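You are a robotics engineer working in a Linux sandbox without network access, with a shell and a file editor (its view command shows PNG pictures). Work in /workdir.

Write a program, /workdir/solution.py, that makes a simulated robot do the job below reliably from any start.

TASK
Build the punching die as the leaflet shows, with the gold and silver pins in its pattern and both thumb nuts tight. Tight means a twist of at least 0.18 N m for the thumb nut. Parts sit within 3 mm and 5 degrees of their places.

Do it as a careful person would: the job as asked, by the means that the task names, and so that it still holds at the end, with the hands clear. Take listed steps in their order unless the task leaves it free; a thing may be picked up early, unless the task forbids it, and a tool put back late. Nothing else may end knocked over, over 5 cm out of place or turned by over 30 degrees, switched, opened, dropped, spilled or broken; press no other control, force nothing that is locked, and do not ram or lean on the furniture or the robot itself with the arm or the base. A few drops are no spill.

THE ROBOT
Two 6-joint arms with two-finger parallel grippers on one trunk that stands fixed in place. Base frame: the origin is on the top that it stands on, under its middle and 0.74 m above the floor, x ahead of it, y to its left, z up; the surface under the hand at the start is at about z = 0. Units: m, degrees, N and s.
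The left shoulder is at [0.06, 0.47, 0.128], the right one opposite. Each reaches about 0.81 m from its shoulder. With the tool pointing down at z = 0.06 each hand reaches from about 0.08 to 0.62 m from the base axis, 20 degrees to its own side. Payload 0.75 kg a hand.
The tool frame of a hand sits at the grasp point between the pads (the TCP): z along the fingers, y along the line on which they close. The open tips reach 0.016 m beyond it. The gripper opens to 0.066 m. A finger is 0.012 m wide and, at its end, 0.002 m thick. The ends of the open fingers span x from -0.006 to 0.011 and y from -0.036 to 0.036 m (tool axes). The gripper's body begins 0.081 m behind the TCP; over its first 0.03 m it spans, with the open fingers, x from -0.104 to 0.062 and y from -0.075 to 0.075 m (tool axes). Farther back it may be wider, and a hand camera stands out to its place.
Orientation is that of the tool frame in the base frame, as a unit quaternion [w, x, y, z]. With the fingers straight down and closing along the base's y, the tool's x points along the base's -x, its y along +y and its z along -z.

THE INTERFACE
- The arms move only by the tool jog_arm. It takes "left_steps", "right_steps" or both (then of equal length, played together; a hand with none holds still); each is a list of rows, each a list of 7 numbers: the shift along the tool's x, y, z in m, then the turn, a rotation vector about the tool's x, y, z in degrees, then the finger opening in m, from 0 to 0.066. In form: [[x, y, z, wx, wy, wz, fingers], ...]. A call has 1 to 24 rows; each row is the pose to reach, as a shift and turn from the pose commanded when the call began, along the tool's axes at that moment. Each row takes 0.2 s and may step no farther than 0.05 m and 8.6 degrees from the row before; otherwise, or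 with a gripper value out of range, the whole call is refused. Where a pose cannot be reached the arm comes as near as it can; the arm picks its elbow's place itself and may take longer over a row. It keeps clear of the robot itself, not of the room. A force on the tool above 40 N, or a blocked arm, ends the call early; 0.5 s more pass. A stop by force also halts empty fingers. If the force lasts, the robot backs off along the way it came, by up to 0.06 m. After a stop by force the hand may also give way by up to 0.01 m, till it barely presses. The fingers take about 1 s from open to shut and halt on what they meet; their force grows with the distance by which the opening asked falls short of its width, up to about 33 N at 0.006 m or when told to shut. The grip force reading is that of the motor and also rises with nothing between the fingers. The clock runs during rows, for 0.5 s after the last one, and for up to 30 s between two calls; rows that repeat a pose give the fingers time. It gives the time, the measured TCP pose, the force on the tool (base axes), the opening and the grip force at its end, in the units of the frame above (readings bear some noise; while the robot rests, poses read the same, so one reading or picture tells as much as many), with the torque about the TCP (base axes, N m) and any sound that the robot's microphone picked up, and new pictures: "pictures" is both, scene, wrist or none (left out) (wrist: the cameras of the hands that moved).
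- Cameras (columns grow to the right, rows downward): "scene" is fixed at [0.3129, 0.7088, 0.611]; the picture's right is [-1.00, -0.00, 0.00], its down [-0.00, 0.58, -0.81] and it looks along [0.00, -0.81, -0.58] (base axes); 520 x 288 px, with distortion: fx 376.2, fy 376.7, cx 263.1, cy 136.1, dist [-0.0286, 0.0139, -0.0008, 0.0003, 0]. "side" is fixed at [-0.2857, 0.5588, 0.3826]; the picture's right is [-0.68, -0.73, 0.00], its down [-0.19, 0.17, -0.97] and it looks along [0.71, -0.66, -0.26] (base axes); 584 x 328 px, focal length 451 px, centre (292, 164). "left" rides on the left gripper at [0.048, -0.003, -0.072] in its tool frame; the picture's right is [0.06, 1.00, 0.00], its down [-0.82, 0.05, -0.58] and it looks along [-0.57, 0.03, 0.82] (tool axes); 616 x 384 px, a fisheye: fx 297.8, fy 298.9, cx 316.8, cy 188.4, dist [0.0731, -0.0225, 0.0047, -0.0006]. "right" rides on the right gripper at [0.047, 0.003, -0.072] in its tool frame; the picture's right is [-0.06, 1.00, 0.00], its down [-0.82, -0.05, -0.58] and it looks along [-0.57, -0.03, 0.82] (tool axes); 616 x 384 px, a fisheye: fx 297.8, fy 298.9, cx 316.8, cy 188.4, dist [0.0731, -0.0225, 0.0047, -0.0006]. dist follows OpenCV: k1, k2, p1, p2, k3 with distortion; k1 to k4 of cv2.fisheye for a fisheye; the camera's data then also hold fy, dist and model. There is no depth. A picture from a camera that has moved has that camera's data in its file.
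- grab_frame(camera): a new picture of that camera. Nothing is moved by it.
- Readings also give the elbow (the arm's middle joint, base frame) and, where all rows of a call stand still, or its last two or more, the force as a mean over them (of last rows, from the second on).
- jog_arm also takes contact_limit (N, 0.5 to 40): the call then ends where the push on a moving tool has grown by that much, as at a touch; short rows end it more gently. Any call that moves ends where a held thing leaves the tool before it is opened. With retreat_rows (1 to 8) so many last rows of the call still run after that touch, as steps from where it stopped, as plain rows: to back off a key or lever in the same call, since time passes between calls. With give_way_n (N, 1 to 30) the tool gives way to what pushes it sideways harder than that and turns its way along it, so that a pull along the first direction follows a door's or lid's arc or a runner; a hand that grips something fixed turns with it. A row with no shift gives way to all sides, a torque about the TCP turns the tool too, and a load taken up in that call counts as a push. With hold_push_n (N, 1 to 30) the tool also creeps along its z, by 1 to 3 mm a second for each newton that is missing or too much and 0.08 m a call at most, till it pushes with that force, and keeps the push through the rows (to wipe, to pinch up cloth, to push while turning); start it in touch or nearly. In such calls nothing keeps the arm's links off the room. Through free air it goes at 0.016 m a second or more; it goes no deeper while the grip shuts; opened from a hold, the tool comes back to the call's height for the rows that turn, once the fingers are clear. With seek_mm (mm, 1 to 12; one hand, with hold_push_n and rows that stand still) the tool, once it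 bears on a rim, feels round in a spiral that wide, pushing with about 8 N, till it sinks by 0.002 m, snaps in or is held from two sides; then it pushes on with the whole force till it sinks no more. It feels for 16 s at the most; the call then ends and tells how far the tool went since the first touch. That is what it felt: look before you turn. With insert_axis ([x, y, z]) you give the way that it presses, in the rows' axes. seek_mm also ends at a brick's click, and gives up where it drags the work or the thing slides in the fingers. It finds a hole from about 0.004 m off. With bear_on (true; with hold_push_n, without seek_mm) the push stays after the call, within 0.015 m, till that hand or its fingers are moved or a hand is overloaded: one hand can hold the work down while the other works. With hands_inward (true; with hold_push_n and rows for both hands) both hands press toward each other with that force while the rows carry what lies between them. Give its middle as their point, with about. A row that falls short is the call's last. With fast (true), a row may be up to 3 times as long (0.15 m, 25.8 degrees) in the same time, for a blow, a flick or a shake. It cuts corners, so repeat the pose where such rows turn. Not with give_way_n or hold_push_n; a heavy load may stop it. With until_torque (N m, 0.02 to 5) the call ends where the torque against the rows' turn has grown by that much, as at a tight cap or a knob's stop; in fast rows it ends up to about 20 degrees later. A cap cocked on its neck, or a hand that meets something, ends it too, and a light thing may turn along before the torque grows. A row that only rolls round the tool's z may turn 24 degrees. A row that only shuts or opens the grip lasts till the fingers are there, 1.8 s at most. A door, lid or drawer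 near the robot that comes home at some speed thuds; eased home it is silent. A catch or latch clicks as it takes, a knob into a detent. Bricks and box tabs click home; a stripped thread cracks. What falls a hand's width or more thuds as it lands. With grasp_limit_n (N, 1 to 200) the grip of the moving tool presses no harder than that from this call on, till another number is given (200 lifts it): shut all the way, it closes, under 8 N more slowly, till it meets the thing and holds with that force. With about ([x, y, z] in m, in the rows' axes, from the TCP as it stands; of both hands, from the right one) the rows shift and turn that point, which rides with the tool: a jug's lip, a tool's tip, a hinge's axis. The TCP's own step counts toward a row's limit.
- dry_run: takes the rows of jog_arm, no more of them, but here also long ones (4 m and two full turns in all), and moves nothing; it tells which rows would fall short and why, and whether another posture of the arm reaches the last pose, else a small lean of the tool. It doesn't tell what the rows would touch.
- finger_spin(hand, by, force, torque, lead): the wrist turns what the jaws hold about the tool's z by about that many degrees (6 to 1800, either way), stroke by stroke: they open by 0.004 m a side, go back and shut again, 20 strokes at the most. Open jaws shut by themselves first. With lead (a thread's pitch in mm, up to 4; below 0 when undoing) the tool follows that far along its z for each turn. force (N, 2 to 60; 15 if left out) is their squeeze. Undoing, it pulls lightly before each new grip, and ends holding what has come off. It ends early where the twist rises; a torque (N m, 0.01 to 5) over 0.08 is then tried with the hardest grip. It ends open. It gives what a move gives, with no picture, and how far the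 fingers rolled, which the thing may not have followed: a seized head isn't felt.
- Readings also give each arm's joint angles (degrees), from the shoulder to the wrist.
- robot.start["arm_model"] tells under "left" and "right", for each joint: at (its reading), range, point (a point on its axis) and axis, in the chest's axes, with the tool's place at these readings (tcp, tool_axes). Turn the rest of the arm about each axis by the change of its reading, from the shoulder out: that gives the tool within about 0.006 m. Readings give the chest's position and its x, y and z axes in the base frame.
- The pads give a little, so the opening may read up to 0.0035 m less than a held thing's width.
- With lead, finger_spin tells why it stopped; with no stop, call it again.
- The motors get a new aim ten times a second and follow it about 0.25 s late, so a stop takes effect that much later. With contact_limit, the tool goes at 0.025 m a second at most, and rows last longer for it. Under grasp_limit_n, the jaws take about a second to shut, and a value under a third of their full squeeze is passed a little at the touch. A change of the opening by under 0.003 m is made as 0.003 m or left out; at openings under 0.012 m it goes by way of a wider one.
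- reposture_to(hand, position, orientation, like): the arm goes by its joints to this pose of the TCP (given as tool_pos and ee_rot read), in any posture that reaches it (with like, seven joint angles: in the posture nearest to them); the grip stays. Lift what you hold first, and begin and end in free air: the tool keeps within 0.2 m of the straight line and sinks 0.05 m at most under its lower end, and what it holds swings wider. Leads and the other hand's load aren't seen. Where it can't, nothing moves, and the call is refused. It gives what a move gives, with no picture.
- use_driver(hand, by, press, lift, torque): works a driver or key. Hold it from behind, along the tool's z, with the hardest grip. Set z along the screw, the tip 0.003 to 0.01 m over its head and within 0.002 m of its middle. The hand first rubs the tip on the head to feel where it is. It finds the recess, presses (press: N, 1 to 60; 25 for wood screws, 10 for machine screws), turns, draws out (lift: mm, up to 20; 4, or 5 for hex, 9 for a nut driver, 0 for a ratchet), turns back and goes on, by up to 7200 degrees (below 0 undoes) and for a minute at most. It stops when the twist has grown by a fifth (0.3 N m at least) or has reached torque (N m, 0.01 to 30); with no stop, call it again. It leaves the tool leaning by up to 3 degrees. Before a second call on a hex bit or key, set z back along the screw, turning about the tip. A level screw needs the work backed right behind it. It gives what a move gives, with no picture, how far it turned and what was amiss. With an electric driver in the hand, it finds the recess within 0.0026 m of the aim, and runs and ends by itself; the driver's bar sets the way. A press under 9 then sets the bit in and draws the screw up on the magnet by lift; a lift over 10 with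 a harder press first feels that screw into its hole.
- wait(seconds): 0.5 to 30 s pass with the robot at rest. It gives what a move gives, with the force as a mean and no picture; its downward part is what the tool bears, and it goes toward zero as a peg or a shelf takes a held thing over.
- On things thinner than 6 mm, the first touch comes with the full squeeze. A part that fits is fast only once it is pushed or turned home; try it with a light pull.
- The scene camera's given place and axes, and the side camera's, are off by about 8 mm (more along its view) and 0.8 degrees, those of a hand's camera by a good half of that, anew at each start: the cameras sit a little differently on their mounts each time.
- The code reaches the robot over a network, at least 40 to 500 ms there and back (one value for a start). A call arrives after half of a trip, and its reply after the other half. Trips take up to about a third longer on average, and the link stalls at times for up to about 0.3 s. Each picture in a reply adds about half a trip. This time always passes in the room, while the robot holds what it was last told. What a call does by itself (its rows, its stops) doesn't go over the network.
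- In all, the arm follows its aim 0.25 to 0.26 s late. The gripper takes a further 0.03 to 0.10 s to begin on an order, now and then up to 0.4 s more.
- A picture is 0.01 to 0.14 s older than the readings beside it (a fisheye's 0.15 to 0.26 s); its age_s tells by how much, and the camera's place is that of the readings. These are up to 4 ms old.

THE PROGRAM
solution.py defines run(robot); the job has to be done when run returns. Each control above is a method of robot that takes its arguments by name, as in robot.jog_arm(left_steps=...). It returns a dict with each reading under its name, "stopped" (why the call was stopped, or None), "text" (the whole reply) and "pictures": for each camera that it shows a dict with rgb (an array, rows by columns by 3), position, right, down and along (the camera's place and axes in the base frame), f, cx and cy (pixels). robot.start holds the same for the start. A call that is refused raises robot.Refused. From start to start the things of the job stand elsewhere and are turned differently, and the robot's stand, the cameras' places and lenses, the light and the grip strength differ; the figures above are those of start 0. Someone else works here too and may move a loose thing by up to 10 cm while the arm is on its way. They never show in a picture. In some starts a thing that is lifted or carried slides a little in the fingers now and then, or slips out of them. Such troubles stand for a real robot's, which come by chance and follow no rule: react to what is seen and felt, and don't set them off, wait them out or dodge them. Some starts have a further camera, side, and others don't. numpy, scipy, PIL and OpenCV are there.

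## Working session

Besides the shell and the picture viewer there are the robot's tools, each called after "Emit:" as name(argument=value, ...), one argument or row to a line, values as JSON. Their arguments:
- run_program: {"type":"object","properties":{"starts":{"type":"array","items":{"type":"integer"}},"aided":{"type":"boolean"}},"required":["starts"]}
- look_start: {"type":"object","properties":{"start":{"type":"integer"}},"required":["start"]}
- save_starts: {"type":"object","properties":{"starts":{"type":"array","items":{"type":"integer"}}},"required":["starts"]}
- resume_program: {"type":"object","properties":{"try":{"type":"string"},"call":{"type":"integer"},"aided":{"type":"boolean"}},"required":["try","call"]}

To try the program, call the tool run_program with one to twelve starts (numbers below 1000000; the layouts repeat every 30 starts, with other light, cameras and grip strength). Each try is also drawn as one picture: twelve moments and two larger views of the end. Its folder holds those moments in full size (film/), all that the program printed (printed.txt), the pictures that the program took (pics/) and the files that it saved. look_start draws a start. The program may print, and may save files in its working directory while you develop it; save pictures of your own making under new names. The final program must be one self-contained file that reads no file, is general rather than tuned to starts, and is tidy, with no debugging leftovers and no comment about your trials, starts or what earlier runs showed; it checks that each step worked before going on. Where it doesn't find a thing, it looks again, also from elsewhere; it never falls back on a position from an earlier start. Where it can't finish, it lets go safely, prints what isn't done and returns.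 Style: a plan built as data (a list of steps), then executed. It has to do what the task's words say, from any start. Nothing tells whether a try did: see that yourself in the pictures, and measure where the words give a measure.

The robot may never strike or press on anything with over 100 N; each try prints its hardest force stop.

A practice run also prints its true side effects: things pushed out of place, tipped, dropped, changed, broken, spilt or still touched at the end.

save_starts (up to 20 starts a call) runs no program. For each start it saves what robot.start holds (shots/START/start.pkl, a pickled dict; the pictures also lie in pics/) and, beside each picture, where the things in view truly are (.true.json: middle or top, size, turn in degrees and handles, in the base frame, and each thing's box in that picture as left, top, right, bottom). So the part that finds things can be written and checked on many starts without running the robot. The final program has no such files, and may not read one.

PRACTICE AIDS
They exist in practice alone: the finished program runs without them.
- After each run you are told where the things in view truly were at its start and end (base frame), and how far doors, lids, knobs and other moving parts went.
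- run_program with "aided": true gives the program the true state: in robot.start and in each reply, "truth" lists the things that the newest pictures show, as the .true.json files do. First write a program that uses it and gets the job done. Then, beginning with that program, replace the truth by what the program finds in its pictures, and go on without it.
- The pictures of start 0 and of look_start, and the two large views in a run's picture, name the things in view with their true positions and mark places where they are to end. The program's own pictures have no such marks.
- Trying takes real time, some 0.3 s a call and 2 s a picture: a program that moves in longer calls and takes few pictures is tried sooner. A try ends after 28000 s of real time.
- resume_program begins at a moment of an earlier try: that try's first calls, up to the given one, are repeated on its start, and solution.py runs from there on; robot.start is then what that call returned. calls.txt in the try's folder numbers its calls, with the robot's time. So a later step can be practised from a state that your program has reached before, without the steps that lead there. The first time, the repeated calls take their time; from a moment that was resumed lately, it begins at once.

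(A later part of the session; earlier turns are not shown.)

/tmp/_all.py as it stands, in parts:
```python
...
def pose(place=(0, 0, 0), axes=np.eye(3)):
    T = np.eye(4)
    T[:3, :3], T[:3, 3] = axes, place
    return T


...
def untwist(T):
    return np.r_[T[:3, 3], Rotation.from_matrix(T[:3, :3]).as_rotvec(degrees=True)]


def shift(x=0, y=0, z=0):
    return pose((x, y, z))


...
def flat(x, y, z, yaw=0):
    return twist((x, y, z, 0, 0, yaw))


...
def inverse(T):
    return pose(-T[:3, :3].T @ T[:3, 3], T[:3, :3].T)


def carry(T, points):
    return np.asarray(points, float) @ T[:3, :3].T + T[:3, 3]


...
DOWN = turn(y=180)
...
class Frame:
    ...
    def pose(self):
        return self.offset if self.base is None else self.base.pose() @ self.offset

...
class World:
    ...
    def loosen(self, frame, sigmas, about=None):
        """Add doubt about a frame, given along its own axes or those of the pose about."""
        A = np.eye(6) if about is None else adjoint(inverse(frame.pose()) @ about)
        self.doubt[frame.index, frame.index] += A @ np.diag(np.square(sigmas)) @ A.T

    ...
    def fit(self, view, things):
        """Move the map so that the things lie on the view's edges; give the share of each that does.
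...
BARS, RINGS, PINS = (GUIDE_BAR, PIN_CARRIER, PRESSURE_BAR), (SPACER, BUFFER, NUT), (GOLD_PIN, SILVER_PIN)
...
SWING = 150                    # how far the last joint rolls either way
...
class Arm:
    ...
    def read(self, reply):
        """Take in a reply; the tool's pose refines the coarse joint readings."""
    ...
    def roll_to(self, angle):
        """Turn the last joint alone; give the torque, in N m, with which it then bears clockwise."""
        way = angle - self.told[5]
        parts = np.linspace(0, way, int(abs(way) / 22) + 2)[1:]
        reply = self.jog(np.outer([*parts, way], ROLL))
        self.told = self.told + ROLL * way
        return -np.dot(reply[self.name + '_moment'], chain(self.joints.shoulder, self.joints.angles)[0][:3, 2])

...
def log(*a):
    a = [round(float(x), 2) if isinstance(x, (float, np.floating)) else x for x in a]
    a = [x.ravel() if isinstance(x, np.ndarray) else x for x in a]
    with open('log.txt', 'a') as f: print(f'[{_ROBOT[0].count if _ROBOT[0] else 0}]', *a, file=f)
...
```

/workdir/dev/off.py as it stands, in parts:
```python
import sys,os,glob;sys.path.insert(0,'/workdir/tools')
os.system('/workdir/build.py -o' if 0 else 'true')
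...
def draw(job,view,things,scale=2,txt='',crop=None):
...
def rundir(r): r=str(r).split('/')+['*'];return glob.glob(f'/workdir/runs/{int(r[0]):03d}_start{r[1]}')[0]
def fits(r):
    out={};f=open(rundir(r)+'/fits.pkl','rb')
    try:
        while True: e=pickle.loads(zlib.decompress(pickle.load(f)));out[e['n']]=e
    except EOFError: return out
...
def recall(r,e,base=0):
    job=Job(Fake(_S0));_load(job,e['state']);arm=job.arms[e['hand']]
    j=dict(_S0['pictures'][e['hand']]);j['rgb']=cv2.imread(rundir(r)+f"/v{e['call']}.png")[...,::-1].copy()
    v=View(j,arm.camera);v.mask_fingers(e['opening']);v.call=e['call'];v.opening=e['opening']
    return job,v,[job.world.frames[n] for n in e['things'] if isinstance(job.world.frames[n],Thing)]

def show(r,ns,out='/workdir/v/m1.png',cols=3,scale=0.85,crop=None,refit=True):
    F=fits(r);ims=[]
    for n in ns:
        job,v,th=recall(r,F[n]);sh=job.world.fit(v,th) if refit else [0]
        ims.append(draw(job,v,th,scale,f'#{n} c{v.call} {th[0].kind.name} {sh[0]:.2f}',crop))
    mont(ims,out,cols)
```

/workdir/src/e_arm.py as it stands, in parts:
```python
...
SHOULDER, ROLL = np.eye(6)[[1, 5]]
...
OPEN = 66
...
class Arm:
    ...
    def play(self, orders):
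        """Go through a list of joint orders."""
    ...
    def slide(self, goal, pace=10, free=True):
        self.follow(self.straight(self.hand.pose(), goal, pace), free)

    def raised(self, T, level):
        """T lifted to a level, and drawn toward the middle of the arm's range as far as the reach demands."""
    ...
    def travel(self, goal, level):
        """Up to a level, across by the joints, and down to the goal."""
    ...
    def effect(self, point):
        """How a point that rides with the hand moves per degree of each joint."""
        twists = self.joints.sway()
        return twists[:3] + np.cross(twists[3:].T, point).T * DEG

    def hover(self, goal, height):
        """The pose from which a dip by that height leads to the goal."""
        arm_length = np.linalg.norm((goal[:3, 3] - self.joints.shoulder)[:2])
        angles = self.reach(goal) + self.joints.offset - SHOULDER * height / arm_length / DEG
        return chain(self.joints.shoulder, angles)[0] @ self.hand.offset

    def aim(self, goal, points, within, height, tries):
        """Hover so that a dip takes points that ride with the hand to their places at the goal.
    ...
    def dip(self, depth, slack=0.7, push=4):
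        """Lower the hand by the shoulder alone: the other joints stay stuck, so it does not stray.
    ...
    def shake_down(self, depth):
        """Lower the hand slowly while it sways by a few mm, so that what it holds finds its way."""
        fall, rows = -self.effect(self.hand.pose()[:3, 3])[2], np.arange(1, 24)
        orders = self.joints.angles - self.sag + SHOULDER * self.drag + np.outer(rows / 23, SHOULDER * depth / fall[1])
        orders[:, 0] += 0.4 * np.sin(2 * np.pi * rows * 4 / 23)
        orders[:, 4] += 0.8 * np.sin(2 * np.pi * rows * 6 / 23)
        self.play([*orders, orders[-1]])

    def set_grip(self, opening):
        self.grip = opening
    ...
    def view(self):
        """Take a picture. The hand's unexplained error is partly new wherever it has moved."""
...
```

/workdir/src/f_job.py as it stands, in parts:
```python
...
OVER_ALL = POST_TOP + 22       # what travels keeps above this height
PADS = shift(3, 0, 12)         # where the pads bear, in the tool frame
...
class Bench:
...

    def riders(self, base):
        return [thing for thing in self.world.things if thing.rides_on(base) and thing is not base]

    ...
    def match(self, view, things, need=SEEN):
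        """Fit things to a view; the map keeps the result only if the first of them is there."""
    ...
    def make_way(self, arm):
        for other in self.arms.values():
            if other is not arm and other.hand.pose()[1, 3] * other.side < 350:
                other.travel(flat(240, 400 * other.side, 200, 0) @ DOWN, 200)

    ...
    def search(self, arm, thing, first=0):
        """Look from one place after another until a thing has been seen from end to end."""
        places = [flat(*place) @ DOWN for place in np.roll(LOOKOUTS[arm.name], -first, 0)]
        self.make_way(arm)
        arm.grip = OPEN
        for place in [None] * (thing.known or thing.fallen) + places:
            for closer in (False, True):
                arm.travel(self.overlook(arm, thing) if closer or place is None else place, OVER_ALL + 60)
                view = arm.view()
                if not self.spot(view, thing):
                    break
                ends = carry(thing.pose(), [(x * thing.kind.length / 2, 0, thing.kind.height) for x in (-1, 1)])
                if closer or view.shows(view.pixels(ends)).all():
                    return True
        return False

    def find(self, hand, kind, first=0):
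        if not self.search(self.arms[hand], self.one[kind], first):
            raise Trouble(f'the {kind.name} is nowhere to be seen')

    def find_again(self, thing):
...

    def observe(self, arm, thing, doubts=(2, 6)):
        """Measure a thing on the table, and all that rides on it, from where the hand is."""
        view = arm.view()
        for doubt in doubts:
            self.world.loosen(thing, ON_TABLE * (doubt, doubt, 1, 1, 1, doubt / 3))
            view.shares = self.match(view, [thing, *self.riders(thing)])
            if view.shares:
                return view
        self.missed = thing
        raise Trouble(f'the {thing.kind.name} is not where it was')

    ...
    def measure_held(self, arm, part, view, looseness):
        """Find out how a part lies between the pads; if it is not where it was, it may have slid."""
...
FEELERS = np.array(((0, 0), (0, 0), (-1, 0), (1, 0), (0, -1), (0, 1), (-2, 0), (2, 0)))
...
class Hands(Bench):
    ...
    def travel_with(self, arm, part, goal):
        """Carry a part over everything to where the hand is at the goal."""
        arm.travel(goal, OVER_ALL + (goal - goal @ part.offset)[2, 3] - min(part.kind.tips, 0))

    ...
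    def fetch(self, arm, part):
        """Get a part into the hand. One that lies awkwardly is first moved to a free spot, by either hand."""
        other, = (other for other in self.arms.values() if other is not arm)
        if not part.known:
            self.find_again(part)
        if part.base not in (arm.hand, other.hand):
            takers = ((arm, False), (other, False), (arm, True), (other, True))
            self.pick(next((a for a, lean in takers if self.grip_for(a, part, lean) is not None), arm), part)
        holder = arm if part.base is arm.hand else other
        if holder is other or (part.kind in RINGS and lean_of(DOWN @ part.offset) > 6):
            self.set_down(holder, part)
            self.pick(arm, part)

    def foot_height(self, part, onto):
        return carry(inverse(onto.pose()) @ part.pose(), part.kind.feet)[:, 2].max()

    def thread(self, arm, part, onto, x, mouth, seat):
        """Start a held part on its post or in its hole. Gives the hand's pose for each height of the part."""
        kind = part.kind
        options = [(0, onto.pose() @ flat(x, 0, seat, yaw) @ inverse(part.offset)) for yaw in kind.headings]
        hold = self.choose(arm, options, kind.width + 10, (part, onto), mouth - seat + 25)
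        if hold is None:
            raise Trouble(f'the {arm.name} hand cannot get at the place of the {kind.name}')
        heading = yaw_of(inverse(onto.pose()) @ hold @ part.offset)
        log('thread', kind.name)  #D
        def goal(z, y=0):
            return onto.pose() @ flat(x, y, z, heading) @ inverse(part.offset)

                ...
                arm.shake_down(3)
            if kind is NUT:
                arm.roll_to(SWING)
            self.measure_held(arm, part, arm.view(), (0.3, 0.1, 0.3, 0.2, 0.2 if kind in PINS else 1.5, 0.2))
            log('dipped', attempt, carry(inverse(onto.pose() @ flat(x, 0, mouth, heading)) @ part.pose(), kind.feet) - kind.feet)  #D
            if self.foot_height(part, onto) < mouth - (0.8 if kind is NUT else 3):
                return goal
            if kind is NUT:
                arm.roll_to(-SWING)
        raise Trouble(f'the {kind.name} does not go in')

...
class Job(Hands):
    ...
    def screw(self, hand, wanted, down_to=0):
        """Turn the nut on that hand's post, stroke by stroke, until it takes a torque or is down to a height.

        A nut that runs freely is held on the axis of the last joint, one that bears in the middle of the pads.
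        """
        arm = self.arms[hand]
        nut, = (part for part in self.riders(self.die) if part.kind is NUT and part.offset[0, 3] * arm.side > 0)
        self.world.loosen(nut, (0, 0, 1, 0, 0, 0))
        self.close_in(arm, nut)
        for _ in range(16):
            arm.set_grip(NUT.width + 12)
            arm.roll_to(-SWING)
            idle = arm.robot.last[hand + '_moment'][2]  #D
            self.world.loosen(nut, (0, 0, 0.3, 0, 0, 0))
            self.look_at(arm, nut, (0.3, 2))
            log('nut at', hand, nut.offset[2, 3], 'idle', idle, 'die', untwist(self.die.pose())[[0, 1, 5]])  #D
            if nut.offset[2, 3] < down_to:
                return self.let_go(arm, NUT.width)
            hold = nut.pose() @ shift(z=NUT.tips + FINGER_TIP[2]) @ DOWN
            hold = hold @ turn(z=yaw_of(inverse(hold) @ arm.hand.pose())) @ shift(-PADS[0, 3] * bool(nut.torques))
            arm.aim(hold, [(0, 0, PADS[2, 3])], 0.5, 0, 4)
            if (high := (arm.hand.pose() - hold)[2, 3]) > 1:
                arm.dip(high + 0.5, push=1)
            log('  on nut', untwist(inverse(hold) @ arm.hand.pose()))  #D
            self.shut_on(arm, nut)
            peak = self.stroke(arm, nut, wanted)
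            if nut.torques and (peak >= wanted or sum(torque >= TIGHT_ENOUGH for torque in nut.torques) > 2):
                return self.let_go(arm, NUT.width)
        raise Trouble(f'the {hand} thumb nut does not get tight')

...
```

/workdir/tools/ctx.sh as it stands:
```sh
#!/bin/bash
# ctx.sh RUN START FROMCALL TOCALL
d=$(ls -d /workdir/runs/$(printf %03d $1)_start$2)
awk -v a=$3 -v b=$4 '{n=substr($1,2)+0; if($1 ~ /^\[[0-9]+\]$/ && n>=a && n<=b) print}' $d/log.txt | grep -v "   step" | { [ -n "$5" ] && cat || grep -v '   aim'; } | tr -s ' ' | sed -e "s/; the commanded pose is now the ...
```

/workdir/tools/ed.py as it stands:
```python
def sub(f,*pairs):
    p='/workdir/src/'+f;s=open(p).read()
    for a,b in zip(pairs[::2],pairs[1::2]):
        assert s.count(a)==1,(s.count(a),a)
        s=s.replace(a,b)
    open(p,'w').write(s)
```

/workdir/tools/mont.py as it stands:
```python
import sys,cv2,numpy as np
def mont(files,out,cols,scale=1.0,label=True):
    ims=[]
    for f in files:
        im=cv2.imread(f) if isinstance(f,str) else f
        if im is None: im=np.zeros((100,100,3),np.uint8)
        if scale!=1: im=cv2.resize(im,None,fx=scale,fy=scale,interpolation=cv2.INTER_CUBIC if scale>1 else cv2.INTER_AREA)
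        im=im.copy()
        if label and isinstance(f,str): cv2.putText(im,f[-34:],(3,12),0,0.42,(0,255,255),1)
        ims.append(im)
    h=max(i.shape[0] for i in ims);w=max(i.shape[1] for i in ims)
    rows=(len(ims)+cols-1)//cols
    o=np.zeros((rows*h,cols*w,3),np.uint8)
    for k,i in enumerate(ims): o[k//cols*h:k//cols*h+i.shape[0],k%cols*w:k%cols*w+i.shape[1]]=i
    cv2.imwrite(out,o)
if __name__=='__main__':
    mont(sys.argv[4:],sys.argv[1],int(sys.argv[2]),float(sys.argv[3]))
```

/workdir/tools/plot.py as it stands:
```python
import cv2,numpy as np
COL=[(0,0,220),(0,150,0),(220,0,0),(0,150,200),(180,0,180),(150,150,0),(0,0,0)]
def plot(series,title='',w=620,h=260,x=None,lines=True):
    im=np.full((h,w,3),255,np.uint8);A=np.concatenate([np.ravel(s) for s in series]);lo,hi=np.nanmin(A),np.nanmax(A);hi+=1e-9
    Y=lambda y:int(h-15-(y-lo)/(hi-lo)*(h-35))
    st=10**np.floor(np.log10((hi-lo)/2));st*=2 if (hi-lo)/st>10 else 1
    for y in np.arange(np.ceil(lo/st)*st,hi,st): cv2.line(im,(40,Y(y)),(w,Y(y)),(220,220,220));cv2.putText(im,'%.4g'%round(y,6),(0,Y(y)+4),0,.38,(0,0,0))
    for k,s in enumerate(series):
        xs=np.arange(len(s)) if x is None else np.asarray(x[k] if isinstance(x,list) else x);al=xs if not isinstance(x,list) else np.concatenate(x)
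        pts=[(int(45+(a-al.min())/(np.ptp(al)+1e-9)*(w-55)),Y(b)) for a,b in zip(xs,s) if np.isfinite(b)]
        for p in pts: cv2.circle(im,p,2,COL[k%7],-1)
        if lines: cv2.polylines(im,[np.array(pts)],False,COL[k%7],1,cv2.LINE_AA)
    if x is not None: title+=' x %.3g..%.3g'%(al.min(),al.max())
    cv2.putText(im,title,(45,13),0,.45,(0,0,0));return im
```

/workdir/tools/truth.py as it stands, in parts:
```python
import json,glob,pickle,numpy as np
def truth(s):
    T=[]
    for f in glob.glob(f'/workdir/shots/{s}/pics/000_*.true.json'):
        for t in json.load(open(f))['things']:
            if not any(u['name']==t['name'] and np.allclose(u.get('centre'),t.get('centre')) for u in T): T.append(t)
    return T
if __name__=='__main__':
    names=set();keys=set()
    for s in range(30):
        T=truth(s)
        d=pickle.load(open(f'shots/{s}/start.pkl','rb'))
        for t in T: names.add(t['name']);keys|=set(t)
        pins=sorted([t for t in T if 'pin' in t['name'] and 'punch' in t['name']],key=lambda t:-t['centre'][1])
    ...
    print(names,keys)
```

```bash
cd /workdir && cp -r src src_v42 && cat tools/ed.py && cat > /tmp/e.py <<'E'
import sys;sys.path.insert(0,'/workdir/tools')
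from ed import sub
sub('f_job.py','''        self.make_way(arm)
        for attempt, nudge in enumerate(FEELERS * kind.play):
            aside = arm.raised(goal(mouth + 20, 65), 0)
            if attempt:
                arm.travel(aside, aside[2, 3])
            else:
                self.travel_with(arm, part, aside)
            self.measure_held(arm, part, self.observe(arm, self.die), (0.6, 0.2, 0.6, 0.5, 1.5, 0.3))
            arm.travel(arm.hover(goal(mouth), 4), goal(mouth + 16)[2, 3])
            if kind.round:
                self.observe(arm, self.die, (0.1, 2))
            arm.aim(goal(mouth) @ shift(*nudge), carry(part.offset, kind.feet), 0.3 if kind in PINS else 0.45, 3.5, 16)
            left = arm.dip(self.foot_height(part, onto) - mouth + 7, slack=3, push=1)
            if attempt and left > 4:
                arm.shake_down(3)
''','''        self.make_way(arm)
        for attempt, nudge in enumerate(FEELERS * kind.play):
            if attempt:
                arm.slide(shift(z=14 if kind.round else 6) @ arm.hand.pose(), 6, free=False)
            if kind.round or not attempt:
                self.travel_with(arm, part, arm.raised(goal(mouth + 20, 65), 0))
                self.measure_held(arm, part, self.observe(arm, self.die), (0.6, 0.2, 0.6, 0.5, 1.5, 0.3))
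                arm.travel(arm.hover(goal(mouth), 4), goal(mouth + 16)[2, 3])
            if kind.round:
                self.observe(arm, self.die, (0.1, 2))
            else:
                self.watch(arm, part)
            arm.aim(goal(mouth) @ shift(*nudge), carry(part.offset, kind.feet), 0.3 if kind in PINS else 0.45, 3.5, 16)
            left = arm.dip(self.foot_height(part, onto) - mouth + 7, slack=3, push=1)
            if attempt and left > 4 and arm.shake_down(3) > 1.5:
                arm.shake_down(4)
''','''    def thread(self, arm, part, onto, x, mouth, seat):''','''    def watch(self, arm, bar):
        """Measure a bar over the die with both cameras: its own hand's one sees it only from end on."""
        other = self.other(arm)
        other.travel(other.raised(self.die.pose() @ flat(215 * other.side, -25, 135, -90) @ DOWN, 0), OVER_ALL)
        self.measure_held(arm, bar, arm.view(), (0.3, 0.1, 0.3, 0.2, 1.5, 0.2))
        self.world.loosen(bar, (1.5, 0, 0, 0, 0, 0))
        before = carry(inverse(self.die.pose()) @ bar.pose(), bar.kind.feet)  #D
        self.match(other.view(), [self.die, bar, *self.riders(self.die)])
        log('watched', before, carry(inverse(self.die.pose()) @ bar.pose(), bar.kind.feet) - before, untwist(inverse(PADS) @ bar.offset @ DOWN)[:3], 'die', untwist(self.die.pose()))  #D

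    def thread(self, arm, part, onto, x, mouth, seat):''',
'''        other, = (other for other in self.arms.values() if other is not arm)
        if not part.known:''','''        other = self.other(arm)
        if not part.known:''',
'''    def riders(self, base):''','''    def other(self, arm):
        return self.arms['right' if arm.name == 'left' else 'left']

    def riders(self, base):''',
'''                arm.grip = OPEN
                arm.travel(arm.raised(look, 0), OVER_ALL)
''','''                self.make_way(arm)
                arm.grip = OPEN
                arm.travel(arm.raised(look, 0), OVER_ALL)
''',
'''        self.world.loosen(nut, (0, 0, 1, 0, 0, 0))
''','''        self.world.loosen(nut, (0.5, 0.5, 1, 0, 0, 0))
''','''            self.world.loosen(nut, (0, 0, 0.3, 0, 0, 0))
''','''            self.world.loosen(nut, (0.3, 0.3, 0.3, 0, 0, 0))
''')
sub('e_arm.py','''        """Lower the hand slowly while it sways by a few mm, so that what it holds finds its way."""
        fall, rows = -self.effect(self.hand.pose()[:3, 3])[2], np.arange(1, 24)
        orders = self.joints.angles - self.sag + SHOULDER * self.drag + np.outer(rows / 23, SHOULDER * depth / fall[1])
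''','''        """Lower the hand while it sways by a few mm, so that what it holds finds its way; give how far it sank."""
        start, fall, rows = self.joints.angles, -self.effect(self.hand.pose()[:3, 3])[2], np.arange(1, 24)
        orders = start - self.sag + SHOULDER * self.drag + np.outer(rows / 23, SHOULDER * depth / fall[1])
''','''        self.play([*orders, orders[-1]])
''','''        self.play([*orders, orders[-1]])
        return (self.joints.angles - start) @ fall
''')
E
python3 /tmp/e.py && ./build.py resume 33/124 24 upto 25; cat dev/dry.py | head -60
```

```text
def sub(f,*pairs):
    p='/workdir/src/'+f;s=open(p).read()
    for a,b in zip(pairs[::2],pairs[1::2]):
        assert s.count(a)==1,(s.count(a),a)
        s=s.replace(a,b)
    open(p,'w').write(s)
resume 033_start124 call 505
"""kinematic dry run without vision: code paths, reach, clearance"""
exec(open('/workdir/dev/off.py').read())
LAY=pickle.load(open('/workdir/dev/layouts.pkl','rb'))
class Refused(Exception): pass
class Kin:
    Refused=Refused
    def __init__(s,n):
        s.start=start(n);s.count=0;j=Job(Fake(s.start));s.q={h:a.joints.angles.copy() for h,a in j.arms.items()};s.sh={h:a.joints.shoulder for h,a in j.arms.items()}
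        s.cmd={h:chain(s.sh[h],s.q[h])[0] for h in s.q};a=j.arms['left'];s.leads=np.array([-a.sag-a.drag,-a.sag+a.drag]);s.w={h:66 for h in s.q};s.t=0;s.pics=0;s.path=[]
    def go(s,h,T):
        a=joint_angles(s.sh[h],T);s.cmd[h]=T
        if a is None: return False
        s.q[h]=np.clip(s.q[h],a-s.leads[1],a-s.leads[0]);s.path.append((h,s.q[h],s.w[h],s.count));return True
    def reply(s,text=''):
        s.count+=1;s.t+=.8;r=dict(stopped=None,text=text,time_s=s.t,pictures=s.start['pictures'])
        for h,side in(('left',1),('right',-1)):
            T=chain(s.sh[h],s.q[h])[0];r[h+'_tool_pos']=T[:3,3]/1000;r[h+'_ee_rot']=np.roll(Rotation.from_matrix(T[:3,:3]).as_quat(),1)
            r[h+'_joint angles']=np.insert(s.q[h]*(-side,1,1,-side,1,-side),2,0);r[h+'_grip_width']=s.w[h]/1000;r[h+'_ft_force']=[0,0,0];r[h+'_moment']=[0,0,0]
        if hasattr(s,'job'):
            for h,a in s.job.arms.items():
                n=[t for t in s.job.riders(s.job.die) if t.kind is NUT and t.offset[0,3]*a.side>0]
                if n and s.w[h]<30: r[h+'_moment']=[0,0,float(np.interp(n[0].offset[2,3],(82,82.3,82.6),(.4,.19,.04)))+(.12*(n[0].offset[2,3]<82.3))]
        s.last=r
        return r
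    def reposture_to(s,hand,position,orientation,**k):
        s.go(hand,pose(np.array(position)*1000,Rotation.from_quat(np.roll(orientation,-1)).as_matrix()));return s.reply()
    def finger_spin(s,hand,by,**k):
        s.w[hand]=35;r=s.reply(f'fingers rolled: {by}');n=[t for t in s.job.riders(s.job.die) if t.kind is NUT and t.offset[0,3]*s.job.arms[hand].side>0][0];r['stopped']='the twist rose' if n.offset[2,3]-by/360*1.25<83 else None;return r
    def wait(s,**k): return s.reply()
    def jog_arm(s,left_steps=None,right_steps=None,pictures='none',**k):
        s.pics+=pictures!='none'
        for h,rows in(('left',left_steps),('right',right_steps)):
            if rows is None: continue
            assert 1<=len(rows)<=24;o=s.cmd[h];prev=np.eye(4)
            for r in rows:
                M=twist(np.r_[np.array(r[:3])*1000,r[3:6]]);d=untwist(inverse(prev)@M);prev=M;s.t+=.2
                assert np.linalg.norm(d[:3])<=50 and (np.linalg.norm(d[3:])<=8.6 or (np.abs(d[:5]).max()<1e-6 and abs(d[5])<=24)) and 0<=r[6]<=.066,(d,r)
                if not s.go(h,o@M): return s.reply('out of reach')
                if r[6]>0: s.w[h]=r[6]*1000
                else:
                    a=s.job.arms[h];p=carry(chain(s.sh[h],s.q[h])[0],[(3,0,12)])
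                    t=min([t for t in s.job.world.things if t.kind.tips],key=lambda t:t.kind.shape.distance(carry(inverse(t.pose()),p)));s.w[h]=t.kind.width-1
        return s.reply()
def dry(n,verbose=False):
    r=Kin(n);job=r.job=Job(r);rng=np.random.default_rng(n);L=dict(LAY[n]);L['die']=flat(298+rng.normal()*8,-24+rng.normal()*8,0,90+rng.normal()*3);_LINES.clear()
    job.world.fit=lambda v,th:np.full(len(th),.9)
    def spot(view,thing):
        job.world.put(thing,None,L[thing.kind.name],ON_TABLE)
        for m in [thing,*job.riders(thing)]: m.known=True
        return True
    job.spot=spot
    def sort_pins():
        for i in(0,3,6,7): job.riders(job.rack)[i].kind=SILVER_PIN
        for p in job.riders(job.rack): p.offset[2,3]=6
    job.sort_pins=sort_pins
    try:
        for k,step in enumerate(PLAN): job.part=None;getattr(job,step[0])(*step[1:])
        res='ok'
    except Trouble as e: res=f'FAIL {k} {step[:3]} {e}'
    return res,r,job
```

```bash
cd /workdir && cat > /tmp/e.py <<'E'
import sys;sys.path.insert(0,'/workdir/tools')
from ed import sub
sub('f_job.py','''    def observe(self, arm, thing, doubts=(2, 6)):
        """Measure a thing on the table, and all that rides on it, from where the hand is."""
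''','''    def observe(self, arm, thing, doubts=(2, 6), others=()):
        """Measure a thing on the table, all that rides on it, and any others, from where the hand is."""
''','''[thing, *self.riders(thing)])
            if view.shares''','''[thing, *self.riders(thing), *others])
            if view.shares''','''        self.match(other.view(), [self.die, bar, *self.riders(self.die)])
''','''        self.observe(other, self.die, (0.3, 3), [bar])
''')
E
python3 /tmp/e.py && ./build.py resume 33/124 24 upto 25; sed -n 60,100p dev/dry.py; timeout 200 python3 dev/dry.py 0 4 7
```

```text
resume 033_start124 call 505
    return res,r,job
if __name__=='__main__':
    for n in map(int,sys.argv[1:]) if sys.argv[1:] else range(30):
        res,r,job=dry(n)
        cs=[(round(float(l.split()[2]),1),round(float(l.split()[1]),1),m[:20]) for l,m in zip(_LINES,_LINES[1:]) if l.startswith('choose') and m.startswith(('pick','thread'))]
        print(n,res,r.count,r.pics,round(r.t),sorted(cs)[:2],max(cs,key=lambda c:c[1]))
0 ok 696 195 1271 [(6.5, 5.6, 'thread pressure bar'), (8.3, 0.4, 'pick thumb nut')] (53.9, 17.1, 'pick silver pin')
4 ok 698 195 1274 [(6.5, 5.6, 'thread pressure bar'), (8.4, 0.2, 'thread silver pin')] (37.4, 10.2, 'pick silver pin')
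7 ok 696 194 1273 [(6.5, 5.4, 'thread pressure bar'), (8.4, 0.5, 'thread silver pin')] (51.4, 18.5, 'pick silver pin')
```

Emit:
resume_program(
  try="033_start124",
  call=505,
  aided=true,
)

```text
start 124: the program ran to its end; ended at 919 s after 32 calls; force stops 0; side effects: none; picture: runs/034_start124/film.png
truly, at the start (base frame, m): guide bar middle [0.342, -0.237, 0.019], turned -4.0 degrees; pin carrier middle [0.334, -0.345, 0.016], turned -4.0 degrees; pressure bar middle [0.338, -0.292, 0.016], turned -4.0 degrees; long punch pin middle [0.381, 0.054, 0.032], turned -81.0 degrees; short punch pin middle [0.375, 0.09, 0.03], turned -81.0 degrees; long punch pin middle [0.386, 0.019, 0.032], turned -81.0 degrees; short punch pin middle [0.392, -0.017, 0.03], turned -81.0 degrees; short punch pin middle [0.408, -0.124, 0.03], turned -81.0 degrees; long punch pin middle [0.397, -0.053, 0.032], turned -81.0 degrees; short punch pin middle [0.414, -0.159, 0.03], turned -81.0 degrees; long punch pin middle [0.403, -0.088, 0.032], turned -81.0 degrees; brass spacer middle [0.367, 0.225, 0.021], turned -74.0 degrees; urethane buffer middle [0.425, 0.242, 0.02], turned -74.0 degrees; brass spacer middle [0.383, 0.168, 0.021], turned -74.0 degrees; urethane buffer middle [0.441, 0.184, 0.02], turned -74.0 degrees; thumb nut middle [0.483, 0.258, 0.017], turned 106.0 degrees
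truly, at the end (base frame, m): guide bar middle [0.297, -0.025, 0.03], turned 90.0 degrees; pin carrier middle [0.297, -0.025, 0.061], turned 90.0 degrees; pressure bar middle [0.297, -0.026, 0.079], turned 90.0 degrees; long punch pin middle [0.297, 0.064, 0.05], turned -90.0 degrees; short punch pin middle [0.297, 0.038, 0.052], turned -91.0 degrees; long punch pin middle [0.297, 0.013, 0.05], turned -92.0 degrees; short punch pin middle [0.297, -0.012, 0.052], turned -90.0 degrees; short punch pin middle [0.297, -0.038, 0.052], turned -60.0 degrees; long punch pin middle [0.297, -0.063, 0.05], turned -75.0 degrees; short punch pin middle [0.297, -0.089, 0.052], turned -60.0 degrees; long punch pin middle [0.297, -0.114, 0.05], turned -75.0 degrees; brass spacer middle [0.297, 0.098, 0.021], turned -94.0 degrees; urethane buffer middle [0.297, 0.097, 0.047], turned -104.0 degrees; brass spacer middle [0.297, -0.147, 0.021], turned -121.0 degrees; urethane buffer middle [0.296, -0.147, 0.047], turned -121.0 degrees; thumb nut middle [0.483, 0.259, 0.017], turned 106.0 degrees
all steps done 537 918.7
```

```bash
cd /workdir && W=220 tools/ctx.sh 34 124 505 565 | head -120; cat > /tmp/a.py <<'E'
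exec(open('/workdir/dev/off.py').read())
r='34/124';F=fits(r)
T={};f=open(rundir(r)+'/truth.pkl','rb')
try:
    while True: c,t=pickle.load(f);T[c]=t
except EOFError: pass
print(list(T)); print([t for t in T[list(T)[4]] if 'bar' in str(t.get('name'))])
ns=[n for n in F if F[n]['hand']=='left'];print(ns)
show(r,ns,cols=1,scale=2)
E
python3 /tmp/a.py
```

```text
[505] STEP 24 mount pressure bar right die 0 92 75 t 860.5 real 0.01 09:26:01
[505] choose 1.15 65.18 [ 31.5 9.89 119.43 -0.66 53.69 34.55]
[505] choose 1.15 65.18 [ 31.5 9.89 119.43 -0.66 53.69 34.55]
[505] pick pressure bar
[509] fit#1 pressu:0.97 prior 2.1 n 112
[511] fit#2 pressu:0.97 prior 1.1 n 109
[512] dip 17.77 told 15.77 left 4.0
[513] dip 17.77 told 19.77 left -1.37
[514] fit#3 pressu:0.97 prior 1.0 n 112
[514] closed in [ 2.16 -0.89 1.35 -0.1 0.32 0.14]
[515] grip 23.6
[517] fit#4 pressu:0.94 prior 0.4 n 113
[517] held [-3.2 -0.04 -2.67] [-0.47 0.2 -0.99 -0.47 -0.31 0.55] w 23.6
[517] choose 10.05 4.97 [ 61.27 33.88 67.88 -0.7 81.28 -29.32]
[517] thread pressure bar
[520] fit#5 die:0.81 guide :0.89 pin ca:0.93 silver:0.75 gold p:0.69 silver:0.80 prior 1.3 n 265
[520] fit#6 pressu:0.98 prior 1.7 n 112
[520] held [-1.95 -0.12 -3.45] [ 1.25 0.29 -1.06 1.25 -0.46 -0.5 ] w 23.6
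[523] fit#7 pressu:0.97 prior 1.4 n 112
[523] held [-1.15 -0.2 -3.13] [ 0.8 -0.14 0.03 0.8 -0.02 0.63] w 23.6
[524] fit#8 die:0.82 guide :0.94 pin ca:0.93 buffer:0.85 pressu:0.74 prior 2.0 n 282
[524] watched [-123.68 0.48 92.95 120.12 -1. 93.05] [-2.88 0.04 -0.15 -2.88 0.19 0.31] [ 1.22 -0.19 -3.15] die [303.75 -22.1 0.1 0.01 0. 90.27]
[527] dip 9.74 told 7.74 left 3.81
[528] dip 9.74 told 10.74 left 0.04
[529] fit#9 pressu:0.66 prior 0.5 n 110
[529] fit#10 pressu:0.66 prior 0.2 n 111
[529] held [ 0.77 -0.2 -3.06] [-0.46 0.02 1.23 -0.45 -0.04 -1.03] w 23.6
[529] dipped 0 [ 0.18 -0.54 -7.67 0.18 -0.51 -8.51]
[534] fit#11 pressu:0.77 prior 0.3 n 103
[534] held [ 0.9 -0.2 -3.05] [ 0.12 0.03 1.23 0.15 -0.03 -1.23] w 23.6
[534] worked 81 [0 0] [ 0.23 74.8 0.12 74.95]
[537] fit#12 die:0.86 pressu:0.73 prior 0.8 n 217
[537] mounted 0.73 [ 0.05 -0.02 -0.55 0. -0.02 -0.02]
[537] MAP die [303.63 -21.95 90.34]
[537] MAP tray [438.27 215.72 16.18]
[537] MAP rack [398.57 -27.04 99.13]
[537] MAP guide bar [303.72 -22. 90.25]
[537] MAP pin carrier [303.32 -21.83 90.36]
[537] MAP pressure bar [303.64 -21.95 90.34]
[509, 511, 514, 517, 520, 523, 524, 529, 534, 537]
[{'name': 'guide bar', 'centre': [0.297, -0.025, 0.03], 'size': [0.274, 0.03, 0.014], 'yaw': 90.0, 'tilt': 0, 'foot_top_z': [0.023, 0.037]}, {'name': 'pressure bar', 'centre': [0.232, -0.029, 0.114], 'size': [0.274, 0.024, 0.008], 'yaw': 90.0, 'tilt': 0, 'foot_top_z': [0.109, 0.118]}]
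[8]
```

View /workdir/v/m1.png

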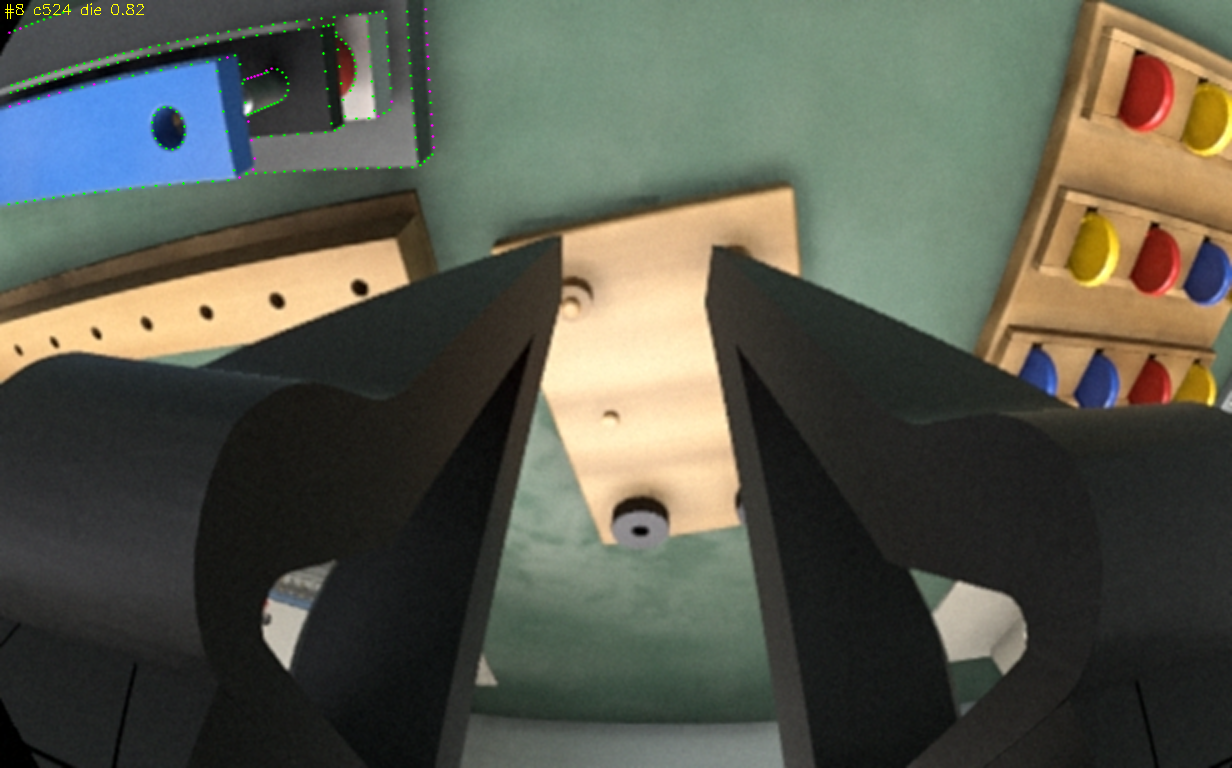

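```bash
cd /workdir && cat > /tmp/a.py <<'E'
exec(open('/workdir/dev/off.py').read())
r='34/124';F=fits(r);ims=[]
for n in (3,4,7,9):
    job,v,th=recall(r,F[n]);sh=job.world.fit(v,th)
    ims.append(draw(job,v,th,5,f'{n} {sh[0]:.2f}',(290,290,380,380)))
    a=job.arms['right'];print(n,untwist(a.camera.offset), np.sqrt(np.diag(job.world.doubt)[a.camera.index]), np.sqrt(np.diag(job.world.doubt)[th[0].index]))
for n in (3,4,7,9):
    job,v,th=recall(r,F[n]);sh=job.world.fit(v,th)
    ims.append(draw(job,v,th,3,f'{n} {sh[0]:.2f}',(240,0,390,150)))
mont(ims,'/workdir/v/m1.png',4)
E
python3 /tmp/a.py
```

```text
3 [ 45.4    1.9  -73.51 -26.88 -28.36  90.42] [0.21 0.13 0.13 0.09 0.12 0.05] [1.37 1.15 0.04 0.01 0.01 0.29]
4 [ 45.4    1.9  -73.51 -26.88 -28.36  90.42] [0.21 0.13 0.13 0.09 0.12 0.05] [1.14 0.11 0.33 0.86 0.28 0.09]
7 [ 45.4    1.87 -73.51 -26.9  -28.35  90.42] [0.21 0.13 0.13 0.09 0.11 0.05] [0.79 0.11 0.26 0.84 0.21 0.09]
9 [ 45.4    1.87 -73.51 -26.9  -28.35  90.42] [0.21 0.13 0.13 0.09 0.11 0.05] [0.71 0.1  0.26 0.71 0.21 0.09]
```

View /workdir/v/m1.png

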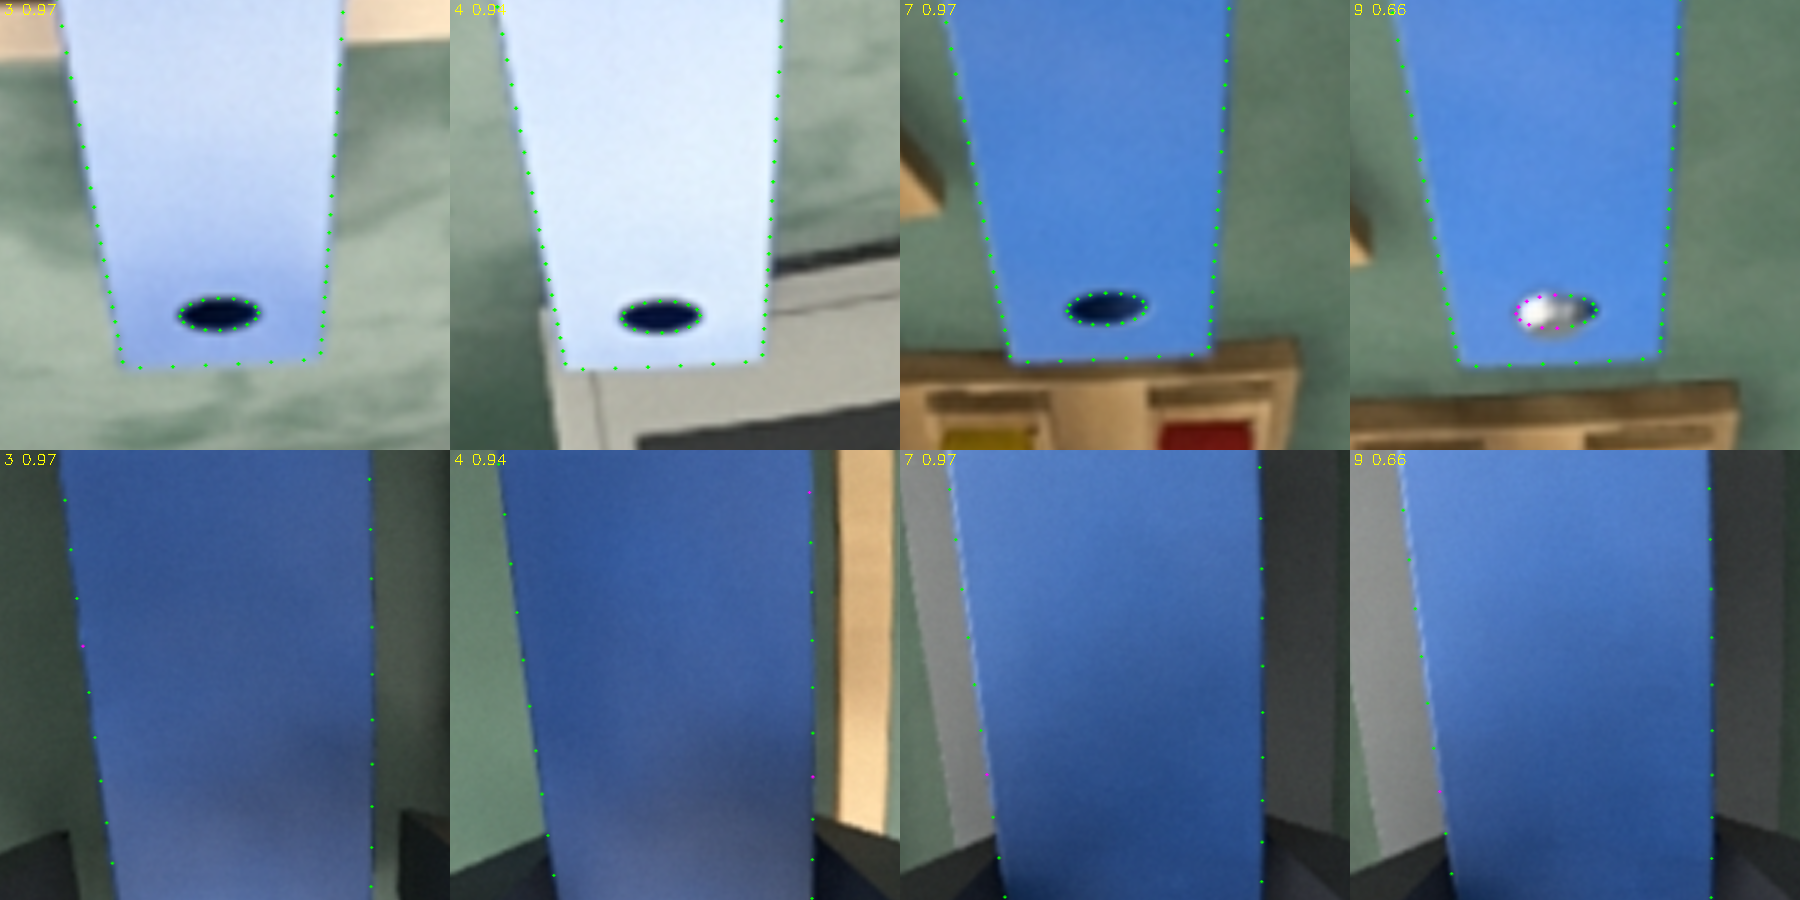

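```bash
cd /workdir && python3 - <<'E'
import sys;sys.path.insert(0,'/workdir/tools')
from ed import sub
sub('f_job.py','flat(215 * other.side, -25, 135, -90)','flat(215 * other.side, 0, 135, -90)')
E
for s in 123 116 115; do echo == $s; grep -E "STEP 2[89]|STEP 30|stroke|nut at|on nut" runs/033_start$s/log.txt | tr -s ' ' | sed 's/die \[.*//' | awk '/STEP 28/{f=1} f' | grep -v "stroke \[[^]]\{0,16\}\]" | tail -n 36 | cut -c1-200; done
```

```text
== 123
[913] stroke [0.09 0.11 0.14 0.19 0.15 0.18 0.17 0.22 0.18 0.21 0.24 0.26 0.27 0.31] w 26.2 26.2
[915] STEP 29 screw right 0.3 t 1557.6 real 1615.47 09:03:58
[926] nut at right 83.46 idle -0.01 
[928] on nut [-0.16 0.37 0.94 -0.04 -0.53 0.12]
[944] stroke [0.04 0.05 0.09 0.1 0.08 0.08 0.08 0.1 0.07 0.05 0.08 0.09 0.04 0.08 0.1 ] w 26.2 26.2
[947] nut at right 82.24 idle -0.03 
[951] on nut [-0.25 -0.02 -0.64 0.03 -0.66 -0.11]
[978] stroke [0.1 0.13 0.12 0.19 0.11 0.09 0.15 0.11 0.16 0.11 0.11 0.13 0.11 0.14 0.19 0.23 0.17 0.21 0.17 0.17 0.21 0.21 0.2 0.26 0.25 0.3 ] w 26.2 26.2
[980] STEP 30 screw left 0.25 t 1643.8 real 1749.88 09:06:12
[993] nut at left 82.07 idle -0.01 
[994] on nut [-0.11 0.03 -0.86 -0.34 -0.54 0.01]
[999] stroke [0.18 0.14 0.11 0.06] w 26.9 26.4
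[1002] nut at left 81.87 idle -0.05 
[1005] on nut [ 0.35 -0.91 0.1 -0.76 -0.41 0.03]
[1012] nut at left 81.81 idle -0.02 
[1015] on nut [-0.16 -0.57 -0.61 -1.31 -0.49 -0.03]
[1020] stroke [0.18 0.15 0.08 0.03] w 26.9 26.4
[1023] nut at left 81.69 idle -0.02 
[1028] on nut [ 0.22 -0.77 -0.05 -1.36 -0.83 0.42]
[1033] stroke [0.17 0.16 0.11 0.06] w 26.9 26.4
[1036] nut at left 81.55 idle -0.05 
[1037] on nut [ 0.38 -0.58 -0.97 -0.95 -1.18 0.56]
[1044] nut at left 81.5 idle -0.03 
[1046] on nut [ 0.07 -0.13 1. -1.21 -0.72 -0.02]
[1053] nut at left 81.57 idle -0.01 
[1057] on nut [-0.77 -0.23 -0.5 -1.6 -0.8 -0.1 ]
[1064] nut at left 81.44 idle 0.0 
[1070] on nut [ 0.42 -0.86 0.67 -1.31 -1.01 0.69]
[1077] nut at left 81.45 idle -0.01 
[1081] on nut [ 0.12 -0.81 -0.13 -0.98 -0.3 -0.03]
[1086] stroke [0.22 0.22 0.14 0.08] w 26.9 26.4
[1089] nut at left 81.39 idle -0.04 
[1091] on nut [ 0.25 -0.5 -0.92 -1.29 -0.15 -0.02]
[1098] nut at left 81.32 idle -0.02 
[1103] on nut [-0.17 -1.15 0.09 -1.79 0.01 0.09]
[1111] stroke [0.17 0.12 0.11 0.08 0.09 0.25 0.44] w 26.9 26.4
== 116
[756] nut at left 87.73 idle -0.02 
[761] on nut [ 0.41 -0.37 1.35 -0.94 -0.93 -0.13]
[768] nut at left 86.76 idle -0.02 
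[775] on nut [ 0.12 -0.98 2.52 -1.29 -1.25 -0.13]
[782] nut at left 85.57 idle 0.02 
[783] on nut [ 0.32 -0.1 0.56 -0.93 -0.6 -0.14]
[790] nut at left 84.42 idle -0.04 
[793] on nut [ 0.92 -0.56 0.03 -1.03 -0.61 -0.02]
[809] stroke [0.04 0.05 0.06 0.02 0.04 0.06 0.03 0.04 0.03 0. 0.08 0.05 0.02 0.04 0.05] w 26.1 26.1
[812] nut at left 83.63 idle -0.01 
[818] on nut [ 0.61 -0.53 1.31 -1.35 -0.94 -0.18]
[834] stroke [0.05 0.02 0.02 0.05 0.09 0.09 0.03 0.04 0.03 0.07 0.03 0.07 0.09 0.09 0.09] w 26.1 26.1
[837] nut at left 82.5 idle -0.04 
[838] on nut [ 0. 0.08 0.75 -1.22 -0.31 -0.1 ]
[851] stroke [0.11 0.13 0.16 0.16 0.21 0.19 0.2 0.23 0.29 0.26 0.25 0.34] w 26.1 26.1
[853] STEP 29 screw right 0.3 t 1333.0 real 1455.14 08:59:57
[865] nut at right 83.54 idle -0.02 
[869] on nut [ 0.46 -0.04 0.66 0.02 -0.01 0.01]
[887] stroke [0.11 0.1 0.14 0.08 0.1 0.1 0.12 0.17 0.17 0.17 0.17 0.19 0.25 0.22 0.23 0.27 0.31] w 26.1 26.1
[889] STEP 30 screw left 0.25 t 1378.7 real 1512.62 09:00:55
[900] nut at left 82.05 idle 0.01 
[903] on nut [ 0.57 0.1 1.06 0.13 -1.15 0.02]
[908] stroke [0.21 0.19 0.16 0.08] w 27.0 26.7
[911] nut at left 81.76 idle -0.04 
[912] on nut [ 0.65 -0.07 0.25 -0.18 -0.95 -0.05]
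[917] stroke [0.22 0.18 0.16 0.11] w 27.0 26.7
[920] nut at left 81.63 idle 0.01 
[921] on nut [ 0.01 -0.43 -0.36 -0.42 -1.08 -0.08]
[928] nut at left 81.54 idle -0.03 
[930] on nut [ 0.61 -0.25 -0.67 -0.58 -0.79 -0.05]
[935] stroke [0.25 0.23 0.23 0.11] w 27.0 26.7
[938] nut at left 81.45 idle -0.02 
[942] on nut [-0.09 -0.38 0.89 -0.96 -1.17 -0.07]
[947] stroke [0.23 0.22 0.2 0.12] w 27.0 26.7
[950] nut at left 81.49 idle -0.02 
[952] on nut [ 0.61 -0.25 0.27 -1.16 -0.92 -0.04]
== 115
[743] STEP 28 screw left 0.3 t 1204.5 real 1207.35 08:58:23
[755] nut at left 89.39 idle -0.02 
[756] on nut [ 0.3 -0.47 0.78 -0.41 -0.3 -0.04]
[763] nut at left 88.22 idle 0.02 
[765] on nut [ 0.11 -0.04 -0.95 -0.8 -0.3 -0.08]
[772] nut at left 87.18 idle -0.05 
[776] on nut [ 0.6 -0.91 0.25 -0.8 -0.13 -0.01]
[783] nut at left 86.13 idle -0.01 
[785] on nut [ 0.1 -0.26 -0.81 -1.05 -0.14 -0.02]
[792] nut at left 84.96 idle -0.03 
[798] on nut [ 0.24 -0.34 2.43 -1.51 -0.37 -0.01]
[806] stroke [ 0.06 0.08 0.05 0.01 0.06 0.01 -0.02] w 26.2 26.1
[809] nut at left 83.99 idle 0.03 
[812] on nut [ 0.5 -1.07 -0.19 -0.7 -0.36 0.74]
[828] stroke [ 0.04 0.05 0.04 0.03 0.05 0.04 0.05 0.04 -0.01 0.04 0.05 0.03 0.05 -0.01 0.04] w 26.2 26.1
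[831] nut at left 83.08 idle -0.01 
[835] on nut [-0.37 -0.56 -0.19 -0.86 -0.62 -0.11]
[851] stroke [-0.01 0.06 0.05 0.05 0.02 0.05 0.04 0.04 0.06 0.05 0.05 0.04 0.05 0.04 0.08] w 26.2 26.1
[854] nut at left 82.01 idle 0.01 
[858] on nut [ 0.35 -1.2 -0.26 -0.67 -0.49 -0.03]
[869] stroke [0.09 0.11 0.15 0.15 0.24 0.23 0.27 0.29 0.29 0.31] w 26.2 26.2
[871] STEP 29 screw right 0.3 t 1378.9 real 1446.58 09:02:23
[883] nut at right 83.36 idle -0.04 
[886] on nut [ 0.26 0.18 -0.61 0.08 -0.21 0.16]
[902] stroke [0.06 0.06 0.05 0.09 0.08 0.08 0.08 0.09 0.08 0.1 0.07 0.1 0.05 0.15 0.14] w 26.2 26.1
[905] nut at right 82.9 idle -0.04 
[905] on nut [-0.15 0.33 -0.44 -0.07 -0.11 -0. ]
[923] stroke [0.11 0.13 0.15 0.16 0.22 0.18 0.2 0.18 0.18 0.24 0.22 0.18 0.23 0.25 0.23 0.23 0.24] w 26.2 26.2
[926] nut at right 82.55 idle -0.03 
[930] on nut [ 0.04 0.08 0.83 -0.34 -0.94 0.16]
[937] stroke [0.24 0.27 0.29 0.21 0.2 0.1 ] w 26.9 26.6
[940] nut at right 82.73 idle -0.01 
[941] on nut [-0.15 0.05 0.38 -0.64 -0.78 -0.21]
[946] STEP 30 screw left 0.25 t 1470.0 real 1564.5 09:04:20
[959] nut at left 82.39 idle 0.01 
[961] on nut [-0.05 -0.35 0.64 -0.16 -1.07 0.02]
```

```bash
cd /workdir && python3 - <<'E'
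import sys;sys.path.insert(0,'/workdir/tools')
from ed import sub
sub('f_job.py','''        A nut that runs freely is held on the axis of the last joint, one that bears in the middle of the pads.
''','''        A nut that runs freely is held on the axis of the last joint, one that bears in the middle of the pads,
        and each time at another angle, as the pads slip on the corners of its knurl.
''','''            arm.roll_to(-SWING)
            idle =''','''            arm.roll_to(11 * len(nut.torques) - SWING)
            idle =''')
E
./build.py && timeout 200 python3 dev/dry.py 1 11
```

```text
1 ok 700 195 1272 [(6.5, 5.4, 'thread pressure bar'), (8.9, 0.0, 'thread silver pin')] (6.5, 5.4, 'thread pressure bar')
11 ok 695 195 1264 [(6.5, 5.6, 'thread pressure bar'), (8.0, 0.4, 'pick thumb nut')] (6.5, 5.6, 'thread pressure bar')
```

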